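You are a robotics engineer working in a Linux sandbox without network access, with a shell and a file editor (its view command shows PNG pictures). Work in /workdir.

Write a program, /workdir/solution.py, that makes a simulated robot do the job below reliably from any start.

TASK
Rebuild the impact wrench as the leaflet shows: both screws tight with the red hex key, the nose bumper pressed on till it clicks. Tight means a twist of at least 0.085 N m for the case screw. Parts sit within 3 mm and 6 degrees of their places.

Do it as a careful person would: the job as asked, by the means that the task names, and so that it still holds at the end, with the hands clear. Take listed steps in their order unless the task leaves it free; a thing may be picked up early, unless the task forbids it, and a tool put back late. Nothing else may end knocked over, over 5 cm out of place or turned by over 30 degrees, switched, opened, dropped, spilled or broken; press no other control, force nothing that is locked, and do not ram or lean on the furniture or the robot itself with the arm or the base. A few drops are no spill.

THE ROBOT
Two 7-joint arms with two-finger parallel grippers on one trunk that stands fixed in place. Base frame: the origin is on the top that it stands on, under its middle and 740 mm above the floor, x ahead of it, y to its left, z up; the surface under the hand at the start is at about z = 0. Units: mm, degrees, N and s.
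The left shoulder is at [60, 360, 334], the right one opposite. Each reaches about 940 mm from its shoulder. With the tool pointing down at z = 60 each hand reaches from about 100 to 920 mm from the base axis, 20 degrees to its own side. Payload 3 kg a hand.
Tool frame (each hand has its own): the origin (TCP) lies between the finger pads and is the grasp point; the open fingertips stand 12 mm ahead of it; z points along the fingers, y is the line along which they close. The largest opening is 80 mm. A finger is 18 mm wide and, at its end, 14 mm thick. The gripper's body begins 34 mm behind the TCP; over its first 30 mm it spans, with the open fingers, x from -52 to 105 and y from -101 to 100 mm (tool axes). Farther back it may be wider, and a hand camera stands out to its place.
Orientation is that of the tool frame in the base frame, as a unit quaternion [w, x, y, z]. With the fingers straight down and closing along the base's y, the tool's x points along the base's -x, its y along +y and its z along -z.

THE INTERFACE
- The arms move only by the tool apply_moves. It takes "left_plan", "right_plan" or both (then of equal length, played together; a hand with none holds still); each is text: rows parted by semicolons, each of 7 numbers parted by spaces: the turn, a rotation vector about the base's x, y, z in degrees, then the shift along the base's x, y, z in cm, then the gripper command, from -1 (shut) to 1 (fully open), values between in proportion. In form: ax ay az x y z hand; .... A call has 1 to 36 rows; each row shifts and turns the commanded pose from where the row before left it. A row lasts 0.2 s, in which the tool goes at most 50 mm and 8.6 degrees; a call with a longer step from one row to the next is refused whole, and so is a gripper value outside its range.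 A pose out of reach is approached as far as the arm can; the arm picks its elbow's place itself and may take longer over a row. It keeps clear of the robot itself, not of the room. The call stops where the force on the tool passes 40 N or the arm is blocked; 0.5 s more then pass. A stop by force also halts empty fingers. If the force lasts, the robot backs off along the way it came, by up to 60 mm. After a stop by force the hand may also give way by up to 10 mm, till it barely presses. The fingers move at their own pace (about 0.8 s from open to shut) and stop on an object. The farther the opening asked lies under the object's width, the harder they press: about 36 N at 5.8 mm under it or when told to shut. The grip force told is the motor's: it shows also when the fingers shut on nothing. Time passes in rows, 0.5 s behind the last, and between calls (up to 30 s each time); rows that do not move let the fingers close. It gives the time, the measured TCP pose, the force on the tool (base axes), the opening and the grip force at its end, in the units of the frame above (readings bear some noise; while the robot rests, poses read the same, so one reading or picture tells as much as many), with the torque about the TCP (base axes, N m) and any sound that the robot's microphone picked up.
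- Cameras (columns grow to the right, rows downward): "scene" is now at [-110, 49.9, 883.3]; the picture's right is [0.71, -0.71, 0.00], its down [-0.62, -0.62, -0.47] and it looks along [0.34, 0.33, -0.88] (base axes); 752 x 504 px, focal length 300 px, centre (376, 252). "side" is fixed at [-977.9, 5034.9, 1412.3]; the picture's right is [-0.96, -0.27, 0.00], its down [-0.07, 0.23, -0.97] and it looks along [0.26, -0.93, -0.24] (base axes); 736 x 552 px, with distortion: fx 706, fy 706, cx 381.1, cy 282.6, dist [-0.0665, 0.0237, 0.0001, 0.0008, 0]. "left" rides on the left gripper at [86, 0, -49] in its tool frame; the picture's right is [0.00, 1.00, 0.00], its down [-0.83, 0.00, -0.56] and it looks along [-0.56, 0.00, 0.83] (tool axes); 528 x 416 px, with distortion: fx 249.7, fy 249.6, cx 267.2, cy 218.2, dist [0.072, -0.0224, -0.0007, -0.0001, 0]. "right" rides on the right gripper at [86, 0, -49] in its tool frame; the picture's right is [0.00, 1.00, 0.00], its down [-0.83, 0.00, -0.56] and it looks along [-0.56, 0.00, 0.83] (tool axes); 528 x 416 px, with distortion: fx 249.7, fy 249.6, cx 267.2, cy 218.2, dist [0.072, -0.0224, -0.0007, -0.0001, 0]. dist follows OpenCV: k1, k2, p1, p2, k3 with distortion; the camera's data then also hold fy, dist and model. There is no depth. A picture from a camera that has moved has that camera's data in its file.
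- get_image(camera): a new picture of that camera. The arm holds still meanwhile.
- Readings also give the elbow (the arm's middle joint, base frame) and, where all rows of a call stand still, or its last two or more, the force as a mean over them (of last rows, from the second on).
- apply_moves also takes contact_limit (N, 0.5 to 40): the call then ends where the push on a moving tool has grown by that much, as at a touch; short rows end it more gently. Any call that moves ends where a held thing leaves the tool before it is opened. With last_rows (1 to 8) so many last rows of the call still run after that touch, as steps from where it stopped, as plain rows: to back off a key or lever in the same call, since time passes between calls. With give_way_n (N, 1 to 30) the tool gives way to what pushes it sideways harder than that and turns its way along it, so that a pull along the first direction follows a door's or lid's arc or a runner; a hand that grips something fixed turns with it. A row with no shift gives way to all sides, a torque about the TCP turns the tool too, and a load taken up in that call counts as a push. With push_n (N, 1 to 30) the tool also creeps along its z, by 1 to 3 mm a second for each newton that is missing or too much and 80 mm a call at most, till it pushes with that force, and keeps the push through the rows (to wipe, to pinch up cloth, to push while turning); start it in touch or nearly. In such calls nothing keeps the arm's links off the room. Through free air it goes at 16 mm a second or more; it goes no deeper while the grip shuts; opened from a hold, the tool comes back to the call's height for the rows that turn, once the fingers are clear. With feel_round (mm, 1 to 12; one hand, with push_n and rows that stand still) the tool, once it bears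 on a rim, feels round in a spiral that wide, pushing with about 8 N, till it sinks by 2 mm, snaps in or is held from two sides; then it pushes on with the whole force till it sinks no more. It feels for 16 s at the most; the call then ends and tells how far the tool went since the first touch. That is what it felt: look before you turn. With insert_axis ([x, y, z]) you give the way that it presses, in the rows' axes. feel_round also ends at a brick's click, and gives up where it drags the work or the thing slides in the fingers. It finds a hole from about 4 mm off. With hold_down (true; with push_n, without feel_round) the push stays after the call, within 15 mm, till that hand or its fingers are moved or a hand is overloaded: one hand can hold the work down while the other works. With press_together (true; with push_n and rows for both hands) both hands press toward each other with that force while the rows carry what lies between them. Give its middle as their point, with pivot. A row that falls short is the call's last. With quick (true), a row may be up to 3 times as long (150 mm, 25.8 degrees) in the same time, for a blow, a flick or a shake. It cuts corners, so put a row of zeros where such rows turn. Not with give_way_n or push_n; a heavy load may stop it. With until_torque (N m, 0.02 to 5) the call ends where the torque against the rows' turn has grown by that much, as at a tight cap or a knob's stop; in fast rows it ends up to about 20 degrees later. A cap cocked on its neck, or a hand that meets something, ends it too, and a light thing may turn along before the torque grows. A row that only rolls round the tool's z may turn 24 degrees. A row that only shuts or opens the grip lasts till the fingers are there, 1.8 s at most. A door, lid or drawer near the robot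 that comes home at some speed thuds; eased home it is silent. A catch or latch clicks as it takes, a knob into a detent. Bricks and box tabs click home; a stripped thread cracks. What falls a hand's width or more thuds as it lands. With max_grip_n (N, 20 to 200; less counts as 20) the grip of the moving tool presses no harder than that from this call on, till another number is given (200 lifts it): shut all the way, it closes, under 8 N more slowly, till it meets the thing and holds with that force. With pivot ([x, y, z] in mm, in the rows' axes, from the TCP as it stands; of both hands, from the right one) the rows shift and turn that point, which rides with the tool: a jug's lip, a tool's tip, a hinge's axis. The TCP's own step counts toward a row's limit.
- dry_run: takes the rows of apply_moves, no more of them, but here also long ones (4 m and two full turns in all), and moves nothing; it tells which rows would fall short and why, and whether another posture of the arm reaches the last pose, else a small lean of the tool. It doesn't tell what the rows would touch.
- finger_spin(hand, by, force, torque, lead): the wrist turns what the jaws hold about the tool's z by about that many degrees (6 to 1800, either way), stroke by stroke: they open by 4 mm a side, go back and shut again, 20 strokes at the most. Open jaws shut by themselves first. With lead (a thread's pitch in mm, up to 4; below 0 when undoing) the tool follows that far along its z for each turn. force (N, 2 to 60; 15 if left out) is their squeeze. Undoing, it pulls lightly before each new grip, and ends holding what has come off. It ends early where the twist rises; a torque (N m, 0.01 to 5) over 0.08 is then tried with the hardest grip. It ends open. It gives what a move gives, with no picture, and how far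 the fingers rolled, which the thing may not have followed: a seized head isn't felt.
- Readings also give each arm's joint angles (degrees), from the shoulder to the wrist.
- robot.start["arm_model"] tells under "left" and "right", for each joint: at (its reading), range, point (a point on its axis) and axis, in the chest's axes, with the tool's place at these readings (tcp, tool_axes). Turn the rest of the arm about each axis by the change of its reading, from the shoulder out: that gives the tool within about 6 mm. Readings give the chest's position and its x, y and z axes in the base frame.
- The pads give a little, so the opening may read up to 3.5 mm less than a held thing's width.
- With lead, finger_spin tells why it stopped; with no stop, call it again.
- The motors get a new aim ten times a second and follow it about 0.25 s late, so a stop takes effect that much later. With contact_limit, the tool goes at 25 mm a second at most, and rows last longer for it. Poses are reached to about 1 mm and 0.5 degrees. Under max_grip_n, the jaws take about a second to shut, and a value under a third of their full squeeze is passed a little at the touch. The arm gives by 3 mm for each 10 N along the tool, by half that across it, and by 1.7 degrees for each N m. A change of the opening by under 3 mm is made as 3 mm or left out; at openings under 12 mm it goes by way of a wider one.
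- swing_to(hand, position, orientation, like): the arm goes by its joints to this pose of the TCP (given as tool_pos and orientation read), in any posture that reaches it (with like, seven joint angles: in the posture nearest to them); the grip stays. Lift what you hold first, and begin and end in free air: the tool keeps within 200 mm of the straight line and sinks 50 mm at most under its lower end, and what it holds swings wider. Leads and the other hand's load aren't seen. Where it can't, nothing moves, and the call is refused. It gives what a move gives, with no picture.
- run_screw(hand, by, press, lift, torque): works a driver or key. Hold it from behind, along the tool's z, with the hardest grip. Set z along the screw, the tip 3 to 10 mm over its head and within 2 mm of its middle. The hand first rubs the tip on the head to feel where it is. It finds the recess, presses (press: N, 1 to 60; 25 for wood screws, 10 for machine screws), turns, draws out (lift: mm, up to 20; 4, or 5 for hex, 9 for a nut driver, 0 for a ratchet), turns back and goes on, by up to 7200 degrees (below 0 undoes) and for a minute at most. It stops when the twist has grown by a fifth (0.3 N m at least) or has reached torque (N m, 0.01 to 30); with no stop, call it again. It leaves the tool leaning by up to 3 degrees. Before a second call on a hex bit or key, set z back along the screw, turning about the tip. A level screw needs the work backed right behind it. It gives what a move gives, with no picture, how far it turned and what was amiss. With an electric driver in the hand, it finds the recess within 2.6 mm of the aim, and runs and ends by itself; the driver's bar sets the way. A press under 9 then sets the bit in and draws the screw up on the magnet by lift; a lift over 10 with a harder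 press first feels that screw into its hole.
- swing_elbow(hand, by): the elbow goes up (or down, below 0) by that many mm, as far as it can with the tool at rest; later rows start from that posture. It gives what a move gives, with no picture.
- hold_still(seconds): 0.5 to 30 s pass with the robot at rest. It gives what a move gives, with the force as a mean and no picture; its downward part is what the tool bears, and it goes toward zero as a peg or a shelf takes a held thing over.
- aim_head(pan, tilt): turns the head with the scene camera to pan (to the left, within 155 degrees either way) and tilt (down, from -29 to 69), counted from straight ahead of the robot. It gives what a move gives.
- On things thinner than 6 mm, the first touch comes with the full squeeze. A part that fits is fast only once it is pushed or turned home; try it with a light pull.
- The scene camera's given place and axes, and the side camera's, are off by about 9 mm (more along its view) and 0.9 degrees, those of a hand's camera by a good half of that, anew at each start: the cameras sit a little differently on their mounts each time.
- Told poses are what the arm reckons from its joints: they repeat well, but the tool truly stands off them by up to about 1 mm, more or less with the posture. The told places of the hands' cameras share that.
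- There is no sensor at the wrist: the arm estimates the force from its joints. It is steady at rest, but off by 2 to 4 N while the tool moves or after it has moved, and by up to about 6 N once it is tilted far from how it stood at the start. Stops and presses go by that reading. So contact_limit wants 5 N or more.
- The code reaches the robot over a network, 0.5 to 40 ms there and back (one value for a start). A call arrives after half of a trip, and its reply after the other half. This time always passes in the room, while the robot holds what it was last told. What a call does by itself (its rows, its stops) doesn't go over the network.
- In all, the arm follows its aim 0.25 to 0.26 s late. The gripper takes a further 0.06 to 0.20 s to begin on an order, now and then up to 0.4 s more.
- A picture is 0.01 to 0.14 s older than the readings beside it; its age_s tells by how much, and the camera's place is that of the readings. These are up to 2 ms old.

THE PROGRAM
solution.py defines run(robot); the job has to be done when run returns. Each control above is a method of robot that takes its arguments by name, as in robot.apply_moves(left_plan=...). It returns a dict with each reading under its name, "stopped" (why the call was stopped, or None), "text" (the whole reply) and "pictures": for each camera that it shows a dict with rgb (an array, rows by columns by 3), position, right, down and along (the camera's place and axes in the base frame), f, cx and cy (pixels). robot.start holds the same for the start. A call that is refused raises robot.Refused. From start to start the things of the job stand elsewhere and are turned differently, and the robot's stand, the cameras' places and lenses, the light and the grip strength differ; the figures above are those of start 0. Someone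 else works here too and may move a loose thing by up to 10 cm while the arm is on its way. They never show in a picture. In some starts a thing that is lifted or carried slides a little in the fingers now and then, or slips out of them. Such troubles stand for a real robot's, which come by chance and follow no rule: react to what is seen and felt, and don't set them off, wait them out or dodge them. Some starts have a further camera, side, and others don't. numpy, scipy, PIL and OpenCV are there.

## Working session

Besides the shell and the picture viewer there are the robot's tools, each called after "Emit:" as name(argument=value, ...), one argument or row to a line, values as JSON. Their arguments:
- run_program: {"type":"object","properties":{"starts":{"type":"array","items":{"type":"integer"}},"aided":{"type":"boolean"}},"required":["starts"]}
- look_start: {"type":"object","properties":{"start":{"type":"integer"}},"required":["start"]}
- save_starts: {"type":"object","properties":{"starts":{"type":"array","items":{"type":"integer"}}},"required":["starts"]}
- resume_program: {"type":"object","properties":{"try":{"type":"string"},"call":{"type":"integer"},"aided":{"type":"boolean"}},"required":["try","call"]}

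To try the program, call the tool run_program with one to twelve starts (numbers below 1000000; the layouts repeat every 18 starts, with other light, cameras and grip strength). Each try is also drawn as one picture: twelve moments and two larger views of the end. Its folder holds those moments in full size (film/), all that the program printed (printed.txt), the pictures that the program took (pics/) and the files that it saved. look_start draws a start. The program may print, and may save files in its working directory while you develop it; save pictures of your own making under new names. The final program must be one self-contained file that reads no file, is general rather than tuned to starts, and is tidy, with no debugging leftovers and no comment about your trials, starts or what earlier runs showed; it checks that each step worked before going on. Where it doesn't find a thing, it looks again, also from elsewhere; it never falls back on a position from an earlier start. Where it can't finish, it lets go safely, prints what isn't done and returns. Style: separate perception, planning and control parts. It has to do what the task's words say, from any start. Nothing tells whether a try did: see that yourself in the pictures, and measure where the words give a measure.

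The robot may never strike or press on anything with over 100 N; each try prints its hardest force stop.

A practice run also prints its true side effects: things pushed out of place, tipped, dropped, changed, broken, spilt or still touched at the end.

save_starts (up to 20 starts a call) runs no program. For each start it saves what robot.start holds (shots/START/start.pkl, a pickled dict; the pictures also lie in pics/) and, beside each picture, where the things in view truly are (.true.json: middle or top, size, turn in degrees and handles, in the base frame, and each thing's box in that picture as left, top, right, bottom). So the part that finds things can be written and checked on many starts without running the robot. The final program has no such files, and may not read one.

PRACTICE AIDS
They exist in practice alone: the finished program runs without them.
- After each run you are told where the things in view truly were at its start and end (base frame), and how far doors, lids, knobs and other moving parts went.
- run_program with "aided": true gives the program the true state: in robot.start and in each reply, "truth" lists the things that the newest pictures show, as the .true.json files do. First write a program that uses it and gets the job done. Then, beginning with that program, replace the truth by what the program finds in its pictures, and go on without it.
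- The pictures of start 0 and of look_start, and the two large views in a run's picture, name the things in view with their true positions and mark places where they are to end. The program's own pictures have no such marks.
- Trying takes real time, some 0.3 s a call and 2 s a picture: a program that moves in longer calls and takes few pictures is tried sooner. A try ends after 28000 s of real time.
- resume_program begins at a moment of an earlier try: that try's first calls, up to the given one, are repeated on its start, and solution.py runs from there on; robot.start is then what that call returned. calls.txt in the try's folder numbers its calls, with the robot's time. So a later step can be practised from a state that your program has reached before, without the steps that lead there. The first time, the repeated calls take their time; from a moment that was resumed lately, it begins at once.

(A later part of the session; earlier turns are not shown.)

```bash
cd /workdir && sed -n 1,330p src/d_plan.py
```

```text
# =============================================================================
# Planning
# =============================================================================

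def joint_turns(axis, angles):
    """Rotation matrices about y or z, one for each angle."""
    c, s = np.cos(np.radians(angles)), np.sin(np.radians(angles))
    o, i = np.zeros_like(c), np.ones_like(c)
    rows = [c, o, s, o, i, o, -s, o, c] if axis == "y" else [c, -s, o, s, c, o, o, o, i]
    return np.stack(rows, -1).reshape(np.shape(angles) + (3, 3))


class Kinematics:
    """One arm. With all joints at zero it points straight up, its axes along z and y in turn."""

    AXES = "zyzyzyz"

    def __init__(self, model, chest):
        frame, points, signs = np.eye(4), [], []
        for point, axis, reading, name in zip(model["point"], model["axis"], model["at"], self.AXES):
            points.append(moved(frame, point))
            signs.append(np.sign((frame[:3, :3] @ axis)["xyz".index(name)]))
            undo = pose(point, -reading * np.array(axis) / length(axis)) @ pose(-np.array(point))
            frame = frame @ undo
        self.signs = np.array(signs)
        self.range = np.array(model["range"], float)
        self.shoulder = points[0] + chest
        flat = np.array([1, 0, 1])
        self.upper = (points[3] - points[0]) * flat
        self.fore = (points[5] - points[3]) * flat
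        self.wrist = (moved(frame, model["tcp"]) - points[5]) * flat

    def links(self, joints):
        """Orientations and origins of the seven links, for many postures. The last is the tool."""
        angles = np.atleast_2d(joints) * self.signs
        turn, place, links = np.eye(3), np.tile(self.shoulder, (len(angles), 1)), []
        for index, axis in enumerate(self.AXES):
            offset = {3: self.upper, 4: self.fore, 6: self.wrist}.get(index)
            if offset is not None:
                place = place + turn @ offset
            turn = turn @ joint_turns(axis, angles[:, index])
            links.append((turn, place))
        return links

    def tool(self, joints):
        turn, place = self.links(joints)[6]
        matrix = pose(place[0])
        matrix[:3, :3] = turn[0]
        return matrix

    def margin(self, joints):
        """How far the nearest joint is from its end."""
        return np.minimum(joints - self.range[:, 0], self.range[:, 1] - joints).min(-1)

    def postures(self, tool, step=3.0):
        """The postures that reach a pose, sampled along the range of the last joint."""
        q7 = np.arange(self.range[6, 0] + 1, self.range[6, 1], step) * self.signs[6]
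        hand = tool[:3, :3] @ joint_turns("z", -q7)
        back = np.einsum("nji,nj->ni", hand, self.shoulder - (tool[:3, 3] - hand @ self.wrist))
        upper, fore = length(self.upper), length(self.fore)
        straight = np.arctan2(self.upper[0], self.upper[2]) - np.arctan2(self.fore[0], self.fore[2])
        found = []
        with np.errstate(invalid="ignore", divide="ignore"):
            bend = np.arccos((length(back) ** 2 - upper ** 2 - fore ** 2) / (2 * upper * fore))
            q4 = np.degrees(straight + bend)
            seen = -joint_turns("y", -q4) @ self.upper - self.fore
            spread = np.arccos(seen[:, 2] / np.hypot(back[:, 0], back[:, 2]))
            for side in (1, -1):
                q6 = np.degrees(side * spread - np.arctan2(back[:, 0], back[:, 2]))
                level = np.einsum("nij,nj->ni", joint_turns("y", q6), back)
                q5 = np.degrees(np.arctan2(0, seen[:, 0]) - np.arctan2(level[:, 1], level[:, 0]))
                lower = joint_turns("y", q4) @ joint_turns("z", q5) @ joint_turns("y", q6)
                arm = hand @ lower.transpose(0, 2, 1)
                for lean in (1, -1):
                    q1 = np.degrees(np.arctan2(lean * arm[:, 1, 2], lean * arm[:, 0, 2]))
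                    q2 = lean * np.degrees(np.arccos(arm[:, 2, 2]))
                    q3 = np.degrees(np.arctan2(lean * arm[:, 2, 1], -lean * arm[:, 2, 0]))
                    found.append(np.stack([q1, q2, q3, q4, wrapped(q5), wrapped(q6), q7], -1) * self.signs)
            found = np.concatenate(found)
            return found[self.margin(found) > 1]

    def follow(self, joints, tool):
        """The posture that the arm slides into on a straight way to a pose, or None."""
        joints = np.array(joints, float)
        for _ in range(150):
            links = self.links(joints)
            now = self.tool(joints)
            error = np.r_[tool[:3, 3] - now[:3, 3], 200 * np.radians(turn_between(now, tool))]
            if length(error) < 0.3:
                return joints
            axes = np.array([turn[0][:, "xyz".index(name)] for (turn, _), name in zip(links, self.AXES)])
            axes *= self.signs[:, None]
            arms = now[:3, 3] - np.array([place[0] for _, place in links])
            jacobian = np.r_[np.cross(axes, arms).T, 200 * axes.T]
            error *= min(1, 20 / length(error))
            joints += np.degrees(jacobian.T @ np.linalg.solve(jacobian @ jacobian.T + 25 * np.eye(6), error))
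            if self.margin(joints) < 0.5:
                return None
        return None


def along(start, end, radius, count):
    return [(*point, radius) for point in np.linspace(start, end, count)]


# Spheres (x, y, z, radius) that cover the links, in the links' own frames.
LINK_SPHERES = {
    0: along((0, 0, -270), (0, 0, -60), 65, 5) + along((0, -70, 0), (0, 70, 0), 62, 3),
    2: along((0, 0, 110), (0, 0, 240), 62, 3) + along((82, -55, 316), (82, 55, 316), 58, 3),
    4: along((0, 0, -290), (0, 0, -190), 58, 3) + along((0, -5, 0), (0, 80, 0), 50, 3)
       + along((0, 70, -140), (0, 85, -70), 35, 2),
    5: along((-88, 0, -35), (-88, 0, 60), 48, 3),
    6: along((0, -80, -85), (0, 80, -85), 27, 7) + along((0, -82, -55), (0, 82, -55), 25, 7)
       + along((-33, 0, -62), (88, 0, -55), 22, 5) + along((0, -65, -120), (0, 65, -120), 26, 2)
       + along((0, -40, -12), (0, 40, -12), 24, 3),
}
FINGERTIP = 12.0
PALM = 34.0


def box_points(low, high, step=7.0):
    """Points on the faces of a box."""
    ticks = [np.linspace(a, b, int(np.ceil((b - a) / step)) + 1) for a, b in zip(low, high)]
    grid = np.stack(np.meshgrid(*ticks), -1).reshape(-1, 3)
    return grid[(np.isclose(grid, low) | np.isclose(grid, high)).any(1)]


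def finger_boxes(gap):
    """Boxes (low corner, high corner) round the fingers, in the tool frame."""
    half = gap / 2
    one = [((-9, half, -8), (9, half + 14, FINGERTIP)), ((-10.5, half, -PALM), (10.5, half + 26, -8))]
    return one + [((a[0], -b[1], a[2]), (b[0], -a[1], b[2])) for a, b in one]


HAND_BODY = np.concatenate([box_points((-24, -102, -62), (24, 102, -PALM), 10),
                            box_points((-53, -20, -62), (-24, 20, -42), 10),
                            box_points((64, -18, -62), (94, 18, -PALM), 10),
                            box_points((94, -18, -70), (108, 18, -50), 10)])


def hand_points(gap):
    return np.concatenate([HAND_BODY] + [box_points(*box) for box in finger_boxes(gap)])


class Room:
    """What stands on the bench, as upright columns with rounded corners."""

    def __init__(self, columns):
        self.columns = np.array(columns, float).reshape(-1, 7)

    def distance(self, points, far=60.0):
        """From each point to the nearest column, or far if none is nearer."""
        flat = points.reshape(-1, 3)
        nearest = np.full(len(flat), float(far))
        low, high = flat.min(0), flat.max(0)
        for x, y, yaw, half_x, half_y, radius, top in self.columns:
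            reach = np.hypot(half_x, half_y) + radius + far
            if top + far < low[2] or np.any(low[:2] > (x + reach, y + reach)) or np.any(high[:2] < (x - reach, y - reach)):
                continue
            c, s, _ = heading(yaw)
            dx, dy, over = flat[:, 0] - x, flat[:, 1] - y, flat[:, 2] - top
            u, v = np.abs(c * dx + s * dy) - half_x, np.abs(c * dy - s * dx) - half_y
            aside = np.hypot(np.maximum(u, 0), np.maximum(v, 0)) + np.minimum(np.maximum(u, v), 0) - radius
            gap = np.hypot(np.maximum(aside, 0), np.maximum(over, 0)) + np.minimum(np.maximum(aside, over), 0)
            nearest = np.minimum(nearest, gap)
        return nearest.reshape(points.shape[:-1])


@dataclass(eq=False)
class Thing:
    kind: Kind
    pose: np.ndarray
    fitted: bool = False


class Load:
    """A thing in the fingers: its pose in the tool frame when it was taken, and its slide since then."""

    def __init__(self, thing, taken):
        self.thing, self.kind, self.taken, self.slide = thing, thing.kind, taken, np.zeros(6)
        self.touch = pose((0, 0, 6), (0, np.degrees(np.arctan2(-taken[0, 2], -taken[2, 2])), 0))

    def place(self, slide):
        """Its pose in the tool frame after a slide. The slide's origin is where the pads touch, its z points down."""
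        return self.touch @ pose(slide[:3], slide[3:]) @ inverse(self.touch) @ self.taken

    @property
    def grip(self):
        """The pose of the tool in the thing's frame."""
        return inverse(self.place(self.slide))


class Bench:
    """What is known of the places of things. A thing that a hand holds is not among them."""

    # Loose things may get moved, so ways through the air keep above the tallest of them.
    COVER = Room([(350, 50, 0, 300, 600, 0, 92)])
    # The wall behind the bench, the posts at its ends and what stands on the next benches.
    SHED = [(840, 0, 0, 100, 3000, 0, 3000), *((840, y, 0, 200, 300, 0, 3000) for y in (1000, -1000)),
            *((400, y, 0, 500, 450, 0, 260) for y in (1400, -1400))]
    FAR_SIDE = [(720 + 8.5 * step, 50, 0, 220 - 8.5 * step, 650, 0, 33 * (step + 1)) for step in range(8)]

    def __init__(self):
        self.fixtures = {}
        self.things = []

    @property
    def plate(self):
        return self.fixtures[JIG]

    def resolve(self, seat):
        """A seat that is given in the frame of its base, in the robot's frame."""
        where = next((where for shape, where in self.shapes(*self.loose()) if shape is seat.base), self.plate)
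        return replace(seat, pose=where @ seat.pose, landmark=(seat.base, where))

    def loose(self, kind=None):
        return [thing for thing in self.things if not thing.fitted and kind in (None, thing.kind)]

    def missing(self):
        return [kind for kind, count in COUNTS.items() if sum(thing.kind is kind for thing in self.things) < count]

    def height_at(self, where, within=50):
        """The top of the parts that stand near a place."""
        return max([thing.pose[2, 3] + thing.kind.height for thing in self.things if apart(thing.pose, where) < within], default=0)

    def shapes(self, *without):
        """The shapes and poses of all that stands on the bench."""
        return [*self.fixtures.items(), *((thing.kind.shape, thing.pose) for thing in self.things if thing not in without)]

    def screens(self, where, *without):
        """The shapes and poses of what may hide a place from a hand's camera."""
        return [(shape, at) for shape, at in self.shapes(*without) if apart(at, where) < shape.reach + 90 and shape is not LEAFLET]

    def room(self, *without):
        """All that is in the way. Till the leaflet is found, the whole far side of the bench counts as taken."""
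        columns = [column for shape, where in self.shapes(*without) for column in shape.columns(where)]
        return Room(columns + self.SHED + ([] if LEAFLET in self.fixtures else self.FAR_SIDE))


@dataclass
class Seat:
    """Where a thing belongs. It meets the work when its foot is entry above there, and clears all at top."""
    pose: np.ndarray
    entry: float
    top: float
    period: float = 0       # the turn after which the thing fits again; 0 if it fits at any turn
    base: Shape = PLATE     # what the seat is on
    drop: float = 0         # how far the thing sinks once it is let go
    ends: tuple = ()        # points of the plate; it is to end at the nearest, drawing its base along
    straight: bool = False  # whether the fingers have to point along the thing
    landmark: tuple = None  # the shape and the pose of the base, once they are known

    @property
    def hovers(self):
        return self.top + 22, self.top + 10, max(self.entry + 10, self.top - 25)

    def admits(self, where):
        """Whether a thing at this pose is near enough to the seat's, and turned as it should be."""
        turn = wrapped(yaw_of(where) - yaw_of(self.pose), self.period) if self.period else 0
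        return apart(where, self.pose) < 4 and abs(turn) < 4


class ArmPlanner:
    """Chooses postures and ways for one arm that keep clear of the room and of the robot."""

    MAST = np.array(along((3, 0, 105), (-135, 0, 830), 26, 28) + along((-60, 0, 100), (60, 0, 100), 26, 5)
                    + [(0, 0, 35, 50)])
    PEDESTALS = Room([(60, y, 0, 0, 0, 91, 141) for y in (360, -360)])
    PARKS = [np.array([turn, -20, -80 - turn, 105, 0, 80, -60.0]) for turn in (40, 10, 70)]

    def __init__(self, kinematics):
        self.kinematics = kinematics
        self.random = np.random.default_rng(0)
        self.barred = []    # postures that the robot has refused to take

    def spheres(self, joints, load=()):
        """Centres, radii and links of the spheres that cover the arm and its load."""
        links = self.kinematics.links(joints)
        centres, radii, owners = [], [], []
        for index, spheres in LINK_SPHERES.items():
            spheres = np.array(spheres + (list(load) if index == 6 else []), float)
            if index < 6:
                spheres[:, 1] *= self.kinematics.signs[0]
            turn, place = links[index]
            centres.append(np.einsum("nij,kj->nki", turn, spheres[:, :3]) + place[:, None])
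            radii.append(spheres[:, 3])
            owners.append(np.full(len(spheres), index))
        return np.concatenate(centres, 1), np.concatenate(radii), np.concatenate(owners)

    def body(self, joints):
        """The whole arm as spheres, for the other arm to avoid."""
        centres, radii, _ = self.spheres(joints)
        return np.c_[centres[0], radii]

    def clearance(self, joints, room, other, load=(), with_hand=True):
        """The smallest gap round the arm in each posture. The robot guards itself, so its gaps count for more."""
        centres, radii, owners = self.spheres(joints, load)
        moving = (owners > 0) & (with_hand | (owners < 6))
        to_room = np.minimum(room.distance(centres[:, moving], 110), centres[:, moving, 2]) - radii[moving]
        outer, inner = owners >= 5, owners == 0
        own = length(centres[:, outer, None] - centres[:, None, inner]) - radii[outer, None] - radii[inner]
        fixed = np.r_[self.MAST, other + (0, 0, 0, 7)]
        others = length(centres[:, owners > 0, None] - fixed[:, :3]) - radii[owners > 0, None] - fixed[:, 3]
        pedestals = self.PEDESTALS.distance(centres[:, moving], 110) - radii[moving]
        to_robot = np.minimum.reduce([own.min((1, 2)), others.min((1, 2)), pedestals.min(1)])
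        return np.minimum(to_room.min(1), to_robot + 12)

    def awkwardness(self, joints):
        """Zero for an arm that lies in one upright plane with its joints far from their ends."""
        joints = np.atleast_2d(joints)
        swivel = np.abs(joints[:, 2]) + np.abs(joints[:, 4])
        stretched = np.maximum(0, 60 - joints[:, 3])
        return 0.15 * swivel + 1.5 * np.maximum(0, 12 - self.kinematics.margin(joints)) + 0.6 * stretched

    def posture_for(self, tools, room, other, now):
        """The cost and the posture from which the arm best slides through these poses in turn, or None."""
        options = self.kinematics.postures(tools[0])
        for joints in self.barred:
            options = options[np.abs(options - joints)[:, :6].max(1) > 12]
        if not len(options):
            return None
        costs = self.awkwardness(options) + 0.05 * np.abs(options - now).max(1)
        order = np.argsort(costs)[:70]
        gaps = self.clearance(options[order], room, other, with_hand=False)
        order = order[np.argsort(costs[order] + np.maximum(0, 40 - gaps))][:np.count_nonzero(gaps > 12)]
        best = None
        for index in order[np.unique(np.geomspace(1, len(order), 5).astype(int)) - 1] if len(order) else []:
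            if best and costs[index] > best[0] - 3:
                break
```

```bash
cd /workdir && sed -n 331,620p src/d_plan.py; cat src/e_ctrl.py
```

```text
            way = [options[index]]
            for tool in tools[1:]:
                way.append(self.kinematics.follow(way[-1], tool))
                if way[-1] is None:
                    break
            else:
                gap = self.clearance(np.array(way), room, other, with_hand=False).min()
                strain = self.awkwardness(np.array(way))
                cost = costs[index] + strain.max() - strain[0] + max(0, 40 - gap) + 3 * max(0, 22 - gap)
                if gap > 12 and (best is None or cost < best[0]):
                    best = (cost, way[0])
        return best

    def way(self, start, end, rooms, other, load=(), attempts=300):
        """Postures to go through, joint by joint in straight lines, from one posture to another, or None."""
        ends = [self.clearance(np.array([start, end]), room, other, load) for room in rooms]

        def free(*stops):
            steps = np.concatenate([np.linspace(a, b, int(np.abs(b - a).max() / 2) + 2) for a, b in zip(stops, stops[1:])])
            for room, gaps in zip(rooms, ends):
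                needed = np.full(len(steps), 25.0)
                for posture, gap in zip((start, end), gaps):
                    needed = np.minimum(needed, gap - 3 + 0.4 * np.abs(steps - posture).max(1))
                if any(np.any(self.clearance(steps[some], room, other, load) < needed[some])
                       for some in (slice(0, None, 6), slice(None))):
                    return False
            return True

        if free(start, end):
            return [end]
        lifted = [[self.kinematics.follow(posture, raised(self.kinematics.tool(posture), by)) for by in (50, 110, 180)]
                  for posture in (start, end)]
        for first, second in zip(*lifted):
            for stops in ([first], [second], [first, second]):
                if all(stop is not None for stop in stops) and free(start, *stops, end):
                    return stops + [end]
        folded = [np.array([posture[0] + share * posture[2], -15, 0, 115, 0, 60, posture[6]])
                  for share in (1, 0) for posture in (start, (start + end) / 2, end)]
        for stops in ([folded[1]], [folded[0]], [folded[2]], folded[0:3:2], [folded[4]], folded[3::2]):
            if self.kinematics.margin(np.array(stops)).min() > 5 and free(start, *stops, end):
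                return stops + [end]
        low, high = self.kinematics.range.T + np.array([[8], [-8]])
        for attempt in range(attempts):
            shares = (0.5,) if attempt % 2 else (0.25, 0.75)
            stops = [np.clip(start + share * (end - start) + self.random.normal(0, 8 + attempt / 8, 7), low, high)
                     for share in shares]
            if self.clearance(np.array(stops), rooms[-1], other, load).min() > 25 and free(start, *stops, end):
                return stops + [end]
        return None


OTHER = {"left": "right", "right": "left"}
LEANS = (8, 14, 20, 27, 35, -8, -16, -24, -34, -45)


def grip_pose(thing, turn, lean, slide):
    """A pose of the tool in which it holds a thing.

    The fingers lean away from the camera by lean, and the thing lies slide off their middle, away from the camera.
    """
    cos, sin, _ = heading(lean)
    floor = max(thing.kind.floor, 0.7 - thing.pose[2, 3])
    rise = floor + FINGERTIP * cos + 9 * abs(sin)
    touch = (floor + min(thing.kind.height, floor + 18)) / 2
    back = (rise - touch) * sin / cos + slide
    return thing.pose @ pointing_down((0, 0, rise) - back * heading(turn), turn) @ pose(turn=(0, -lean, 0))


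def backed_off(tool, by):
    return tool @ pose((0, 0, -by))


def load_of(kind, grip):
    """Small spheres, in the tool frame, round the lower rims of a held thing."""
    rims = [corners[:len(corners) // 2:1 + len(corners) // 18] for corners in (solid.corners() for solid in kind.shape.solids)]
    return [(*point, 3) for point in moved(inverse(grip), np.concatenate(rims))]


@dataclass
class Reach:
    """How an arm gets to a pose: it swings to joints, where the tool is at hover, while the other arm is parked."""
    side: str
    tool: np.ndarray
    hover: np.ndarray
    joints: np.ndarray
    park: np.ndarray
    cost: float


class Planner:
    """Chooses the hand, the grip and the posture for taking and for placing things."""

    def __init__(self, hands, bench):
        self.hands, self.bench = hands, bench

    def hand_cost(self, tools, gap, room, least):
        """A cost for how near the hand comes to anything, or None if it comes nearer than least."""
        points = np.array([moved(tool, hand_points(gap)) for tool in tools])
        near = room.distance(points).min()
        if near < least or points[..., 2].min() < 0.5 or ArmPlanner.PEDESTALS.distance(points).min() < 11:
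            return None
        return 2.5 * max(0, 20 - near) + 80 * max(0, 0.3 - near)

    def reach(self, side, tool, hovers, room, after=()):
        """The best way for one arm to a pose, and on to those after it, from the first hover that serves, or None."""
        hand, idle = self.hands[side], self.hands[OTHER[side]]
        parks = sorted(ArmPlanner.PARKS, key=lambda park: np.abs(park - idle.joints).max())
        near_idle = length(tool[:2, 3] - idle.kinematics.shoulder[:2]) < 300
        best = None
        for lower, hover in enumerate(hovers):
            for other, park in enumerate(parks if near_idle else parks[:1]):
                extra = 8 * lower + 4 * bool(other) + 10 * (np.abs(park - idle.joints).max() > 40)
                if best and best.cost < extra + 5:
                    continue
                found = hand.planner.posture_for([hover, tool, *after], room, idle.planner.body(park), hand.joints)
                if found and (best is None or found[0] + extra < best.cost):
                    best = Reach(side, tool, hover, found[1], park, found[0] + extra)
            if best:
                break
        return best

    @staticmethod
    def cheapest(options, solve, failed, best=None):
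        """Solve (cost, side, tool) options, cheap ones first, passing over those like the ones that failed."""
        for cost, side, tool in sorted(options, key=lambda option: option[0]):
            if best and best.cost < cost + 8:
                break
            if any(side == bad.side and apart(tool, bad.tool) < 8 and length(turn_between(tool, bad.tool)) < 9
                   for bad in failed):
                continue
            found = solve(side, tool)
            if found:
                found.cost += cost
                best = found if best is None or found.cost < best.cost else best
        return best

    def grips(self, thing, room, lean):
        """The (cost, side, tool) options in which a hand fits round a thing."""
        kind, options = thing.kind, []
        styles = [(tilt, max(kind.slide, 3 * (tilt > 0))) for tilt in LEANS] if lean else [(0, kind.slide), (0, 4)]
        for tilt, slide in dict.fromkeys(styles):
            for turn in kind.turns or range(0, 360, 10 if lean else 15):
                tool = grip_pose(thing, turn, tilt, slide)
                cost = self.hand_cost([tool, backed_off(tool, 35)], kind.opening, room, 3)
                if cost is not None:
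                    cost += abs(tilt) + 20 * (lean or slide != kind.slide)
                    options += [(cost + self.bias(side, tool), side, tool) for side in self.hands]
        return options

    def taking(self, thing, seat=None, failed=(), without=()):
        """How to take a thing so that it can be put at its seat, if it has one, or None."""
        room = self.bench.room(thing, *without)

        def solve(side, tool):
            hovers = [backed_off(tool, by) for by in thing.kind.hovers]
            found = self.reach(side, tool, hovers, room, after=[raised(tool, thing.kind.sunk + 20)])
            if found and seat:
                then = self.placing(side, thing, inverse(thing.pose) @ tool, seat, first=True)
                if then is None:
                    return None
                found.cost += then.cost / 2
            return found

        best = self.cheapest(self.grips(thing, room, False), solve, failed)
        if (best is None or best.cost > 70) and thing.kind is not WASHER and not (seat and seat.straight):
            best = self.cheapest(self.grips(thing, room, True), solve, failed, best)
        return best

    def blocker(self, thing, failed):
        """A loose neighbour that can be taken, and without which the thing can be taken too, or None."""
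        neighbours = [other for other in self.bench.loose() if other is not thing and not other.kind.level]
        for other in sorted(neighbours, key=lambda other: apart(other.pose, thing.pose)):
            if apart(other.pose, thing.pose) < 200 and self.taking(thing, None, failed, [other]) and self.taking(other):
                return other
        return None

    def free_places(self, side, thing):
        """Seats on the bare bench with room all round, the handiest first; for the key, the rack's empty holes."""
        if thing.kind is KEY:
            return [seat for seat in map(self.bench.resolve, SPARE_HOLES) if not self.bench.height_at(seat.pose, 10)]
        x, y = np.meshgrid(np.arange(200, 501, 30), np.arange(-450, 551, 30))
        spots = np.c_[x.ravel(), y.ravel(), np.ones(x.size)]
        space = np.minimum(self.bench.room(thing).distance(spots, 200), ArmPlanner.PEDESTALS.distance(spots, 200) - 30)
        costs = [self.bias(side, pose(spot)) + 0.01 * length(spot[:2] - self.bench.plate[:2, 3]) + max(0, 130 - gap)
                 for spot, gap in zip(spots, space)]
        return [Seat(pose((*spots[index, :2], 0)), 6, 100) for index in np.argsort(costs)[:6]]

    def spare_seat(self, hand, then):
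        """The best free place for a hand's load from which it can be taken again for another seat, or None."""
        thing, costs = hand.load.thing, []
        for seat in self.free_places(hand.side, thing):
            down = self.placing(hand.side, thing, hand.load.grip, seat, first=True)
            up = down and self.taking(Thing(thing.kind, seat.pose), then)
            if up:
                costs.append((down.cost + up.cost, seat))
                if down.cost + up.cost < 35:
                    break
        return min(costs, key=lambda entry: entry[0], default=(0, None))[1]

    def looking(self, side, point, distance, slant=0.0, bearings=range(0, 360, 30), failed=()):
        """How to have a hand's camera look at a point from a distance, slant off the vertical, or None."""
        room, options = self.bench.room(), []
        for bearing in bearings:
            camera = pointing_down(point, bearing) @ pose(turn=(0, -slant, 0)) @ pose((0, 0, -distance), (0, 0, 90))
            tool = camera @ inverse(MOUNT)
            if room.distance(moved(tool, hand_points(80))).min() > 35:
                options.append((0, side, tool))

        def solve(_, tool):
            found = self.reach(side, tool, [tool], room)
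            if found and self.hands[side].planner.clearance(found.joints, room, self.idle_body(found)) > 25:
                return found
            return None

        return self.cheapest(options, solve, failed)

    def hovering(self, side, where):
        """How to hold the tool pointing down at a place, or None."""
        options = [(0, side, pointing_down(where[:3, 3], yaw)) for yaw in range(0, 360, 60)]
        return self.cheapest(options, lambda _, tool: self.reach(side, tool, [tool], self.bench.room()), ())

    def idle_body(self, reach):
        return self.hands[OTHER[reach.side]].planner.body(reach.park)

    def bias(self, side, tool):
        """A small cost for poses that are not at a handy distance from the shoulder."""
        distance = length(tool[:2, 3] - self.hands[side].kinematics.shoulder[:2])
        return 0.1 * max(0, 330 - distance, distance - 650)

    def can_place(self, hand, seat):
        return self.placing(hand.side, hand.load.thing, hand.load.grip, seat, first=True) is not None

    def placing(self, side, thing, grip, seat, failed=(), first=False):
        """How to bring a held thing to its seat, or None."""
        if seat.straight and (tilt_of(grip) < 174 or grip[2, 3] > thing.kind.height):
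            return None
        room = self.bench.room(thing)
        yaws = np.arange(0, 360, seat.period) if seat.period else np.arange(0, 360, 30) - yaw_of(grip)
        options = []
        for yaw in yaws:
            tool = seat.pose @ standing((0, 0, 0), yaw) @ grip
            cost = self.hand_cost([tool], thing.kind.release, room, 0.3 if first else -2)
            if cost is not None:
                options.append((cost, side, tool))

        def solve(_, tool):
            return self.reach(side, tool, [raised(tool, by) for by in seat.hovers], room)

        if first:
            for cost, _, tool in sorted(options, key=lambda option: option[0]):
                found = solve(side, tool)
                if found:
                    found.cost += cost
                    return found
            return None
        return self.cheapest(options, solve, failed)


# The parts in the leaflet's order, each with its seat.
ASSEMBLY = [
    *((GEAR, Seat(standing(PIN_RADIUS * heading(bearing)), 12, 12)) for bearing in PIN_BEARINGS),
    (SPINDLE, Seat(standing((0, 0, 0)), 12, 12)),
    (SEAT, Seat(standing((0, 0, 16.7)), 51, 51)),
    (SPRING, Seat(standing((0, 0, 20)), 48, 48)),
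    (HAMMER, Seat(standing((0, 0, 41), 90), 27, 27, 180)),
    (ANVIL, Seat(standing((0, 0, 20)), 8, 8, 180, base=HAMMER.shape)),
    (WASHER, Seat(standing((0, 0, 11)), 39, 39, base=ANVIL.shape, drop=3.5)),
    (CASE, Seat(standing((0, 0, 0), 90), 110, 110, 180)),
    *((SCREW, Seat(standing((x, 0, -1)), 60, 111, base=CASE.shape, ends=PLATE_HOLES)) for x in (HOLE_RADIUS, -HOLE_RADIUS)),
]
SCREW_HEADS = [Seat(standing((x, 0, 71)), 1, 39, base=CASE.shape, straight=True) for x in (HOLE_RADIUS, -HOLE_RADIUS)]
KEY_HOME = Seat(standing(KEY_HOLE), KEY.sunk, 75, 360, base=RACK)
SPARE_HOLES = [replace(KEY_HOME, pose=standing(hole, yaw)) for hole in SCREW_HOLES for yaw in range(0, 360, 30)]
NOSE = Seat(standing((0, 0, 79)), 12, 31, base=CASE.shape)


def home_of(thing):
    """The place from which a held thing was taken."""
    return Seat(thing.pose, thing.kind.sunk, 75, 360 * bool(thing.kind.period))

# =============================================================================
# Control
# =============================================================================

class Link:
    """The robot, with its newest readings."""

    def __init__(self, robot):
        self.robot = robot
        self.readings = dict(robot.start)
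        self.sounds = []

    @property
    def clicked(self):
        return any("snap" in sound or "click" in sound for sound in self.sounds)

    def call(self, name, **arguments):
        reply = getattr(self.robot, name)(**arguments)
        self.readings.update(reply)
        self.sounds += [reply["heard"]] if reply.get("heard") else []
        return reply


class Hand:
    """The moves of one arm and its gripper."""

    def __init__(self, link, side):
        self.link, self.side = link, side
        self.kinematics = Kinematics(link.readings["arm_model"][side], link.readings["chest position"])
        self.planner = ArmPlanner(self.kinematics)
        self.opening = self.gap
        self.load = None
        self.aimed = self.pose

    def reading(self, name):
        return np.array(self.link.readings[f"{self.side}_{name}"], float)

    @property
    def pose(self):
        w, x, y, z = self.reading("orientation")
        return pose(self.reading("tool_pos"), Rotation.from_quat([x, y, z, w]).as_rotvec(degrees=True))

    @property
    def joints(self):
        return self.reading("joint angles")

    @property
    def gap(self):
        return float(self.reading("finger_gap"))

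    @property
    def held_pose(self):
        return self.pose @ inverse(self.load.grip)

    def call(self, name, **arguments):
        """Make a move, and make sure afterwards that what was held is still there."""
        reply = self.link.call(name, **arguments)
        if self.load and (self.gap < self.load.kind.width - 5 or "left the tool" in (reply["stopped"] or "")):
            load, self.load = self.load, None
            self.set_fingers(load.kind.release)
            raise Gone(load.kind, self.pose)
        return reply

    def hold(self, thing):
        """Note that the fingers have shut on a thing, which has thereby come to lie midway between them."""
        inside = inverse(self.pose) @ thing.pose
        inside[1, 3] = 0
        self.load = Load(thing, inside)

    def plan(self, rows):
        """The argument that plays rows of (turn, shift) with the present grip."""
        grip = np.clip(self.opening / 40 - 1, -1, 1)
        text = "; ".join(" ".join(f"{value:.4f}" for value in (*row[:3], *row[3:] / 10, grip)) for row in rows)
        return {f"{self.side}_plan": text}

    def play(self, rows, **options):
        rows = np.array(rows, float).reshape(-1, 6)
        for first in range(0, len(rows), 36):
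            reply = self.call("apply_moves", **self.plan(rows[first:first + 36]), **options)
            if reply["stopped"]:
                break
        return reply

    def rows_through(self, targets, step):
        """Rows shift the arm's aim. After a free move that lies nearer to the last target than the reading does."""
        rows, start = [], self.pose
        miss = way_between(start, self.aimed)
        if length(miss[:3]) < 1 and length(miss[3:]) < 1.5:
            start = nudged(start, 0.6 * np.roll(miss, 3))
        for target, stride in zip(targets, np.broadcast_to(step, len(targets))):
            way = way_between(start, target)
            count = int(max(1, np.ceil(length(way[:3]) / 8), np.ceil(length(way[3:]) / stride)))
            rows += [way / count] * count
            start = target
        return rows

    def glide(self, *targets, step=20.0, **options):
        """Move in straight lines through poses, step mm a row; each leg may have its own step."""
        rows, self.aimed = self.rows_through(targets, step), targets[-1]
        return self.play(rows, **options)

    def settle(self, target):
        """Take out the error that is left at the end of a move, if it is more than the arm's usual one."""
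        miss = way_between(self.pose, target)
        if length(miss[:3]) > 0.8 or length(miss[3:]) > 1.1:
            self.glide(target)

    def can_glide(self, *targets):
        reply = self.link.call("dry_run", **self.plan(self.rows_through(targets, 40)[:36]))
        return "would fall short" not in reply["text"]

    def swing(self, joints, tool=None):
        """Go to a posture joint by joint, in pieces that keep near a straight line."""
        start, end = self.pose, self.kinematics.tool(joints) if tool is None else tool
        half = (self.joints + joints) / 2
        middle, small = self.kinematics.tool(half)[:3, 3], np.abs(joints - self.joints).max() < 20
        if small or (length(middle - (start + end)[:3, 3] / 2) < 130 and middle[2] > min(start[2, 3], end[2, 3]) - 30):
            x, y, z, w = Rotation.from_matrix(end[:3, :3]).as_quat()
            try:
                reply = self.call("swing_to", hand=self.side, position=end[:3, 3].tolist(),
                                  orientation=[float(v) for v in (w, x, y, z)], like=[float(q) for q in joints])
                if reply["stopped"]:
                    raise Trouble(f"the {self.side} arm was stopped: {reply['stopped']}")
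                return
            except self.link.robot.Refused as refusal:
                if small:
                    self.planner.barred.append(joints)
                    raise Trouble(f"the {self.side} arm cannot go that way: {refusal}") from refusal
        self.swing(half)
        self.swing(joints, tool)

    def set_fingers(self, opening, **options):
        self.opening = opening
        return self.play(np.zeros((2, 6)), **options)
```

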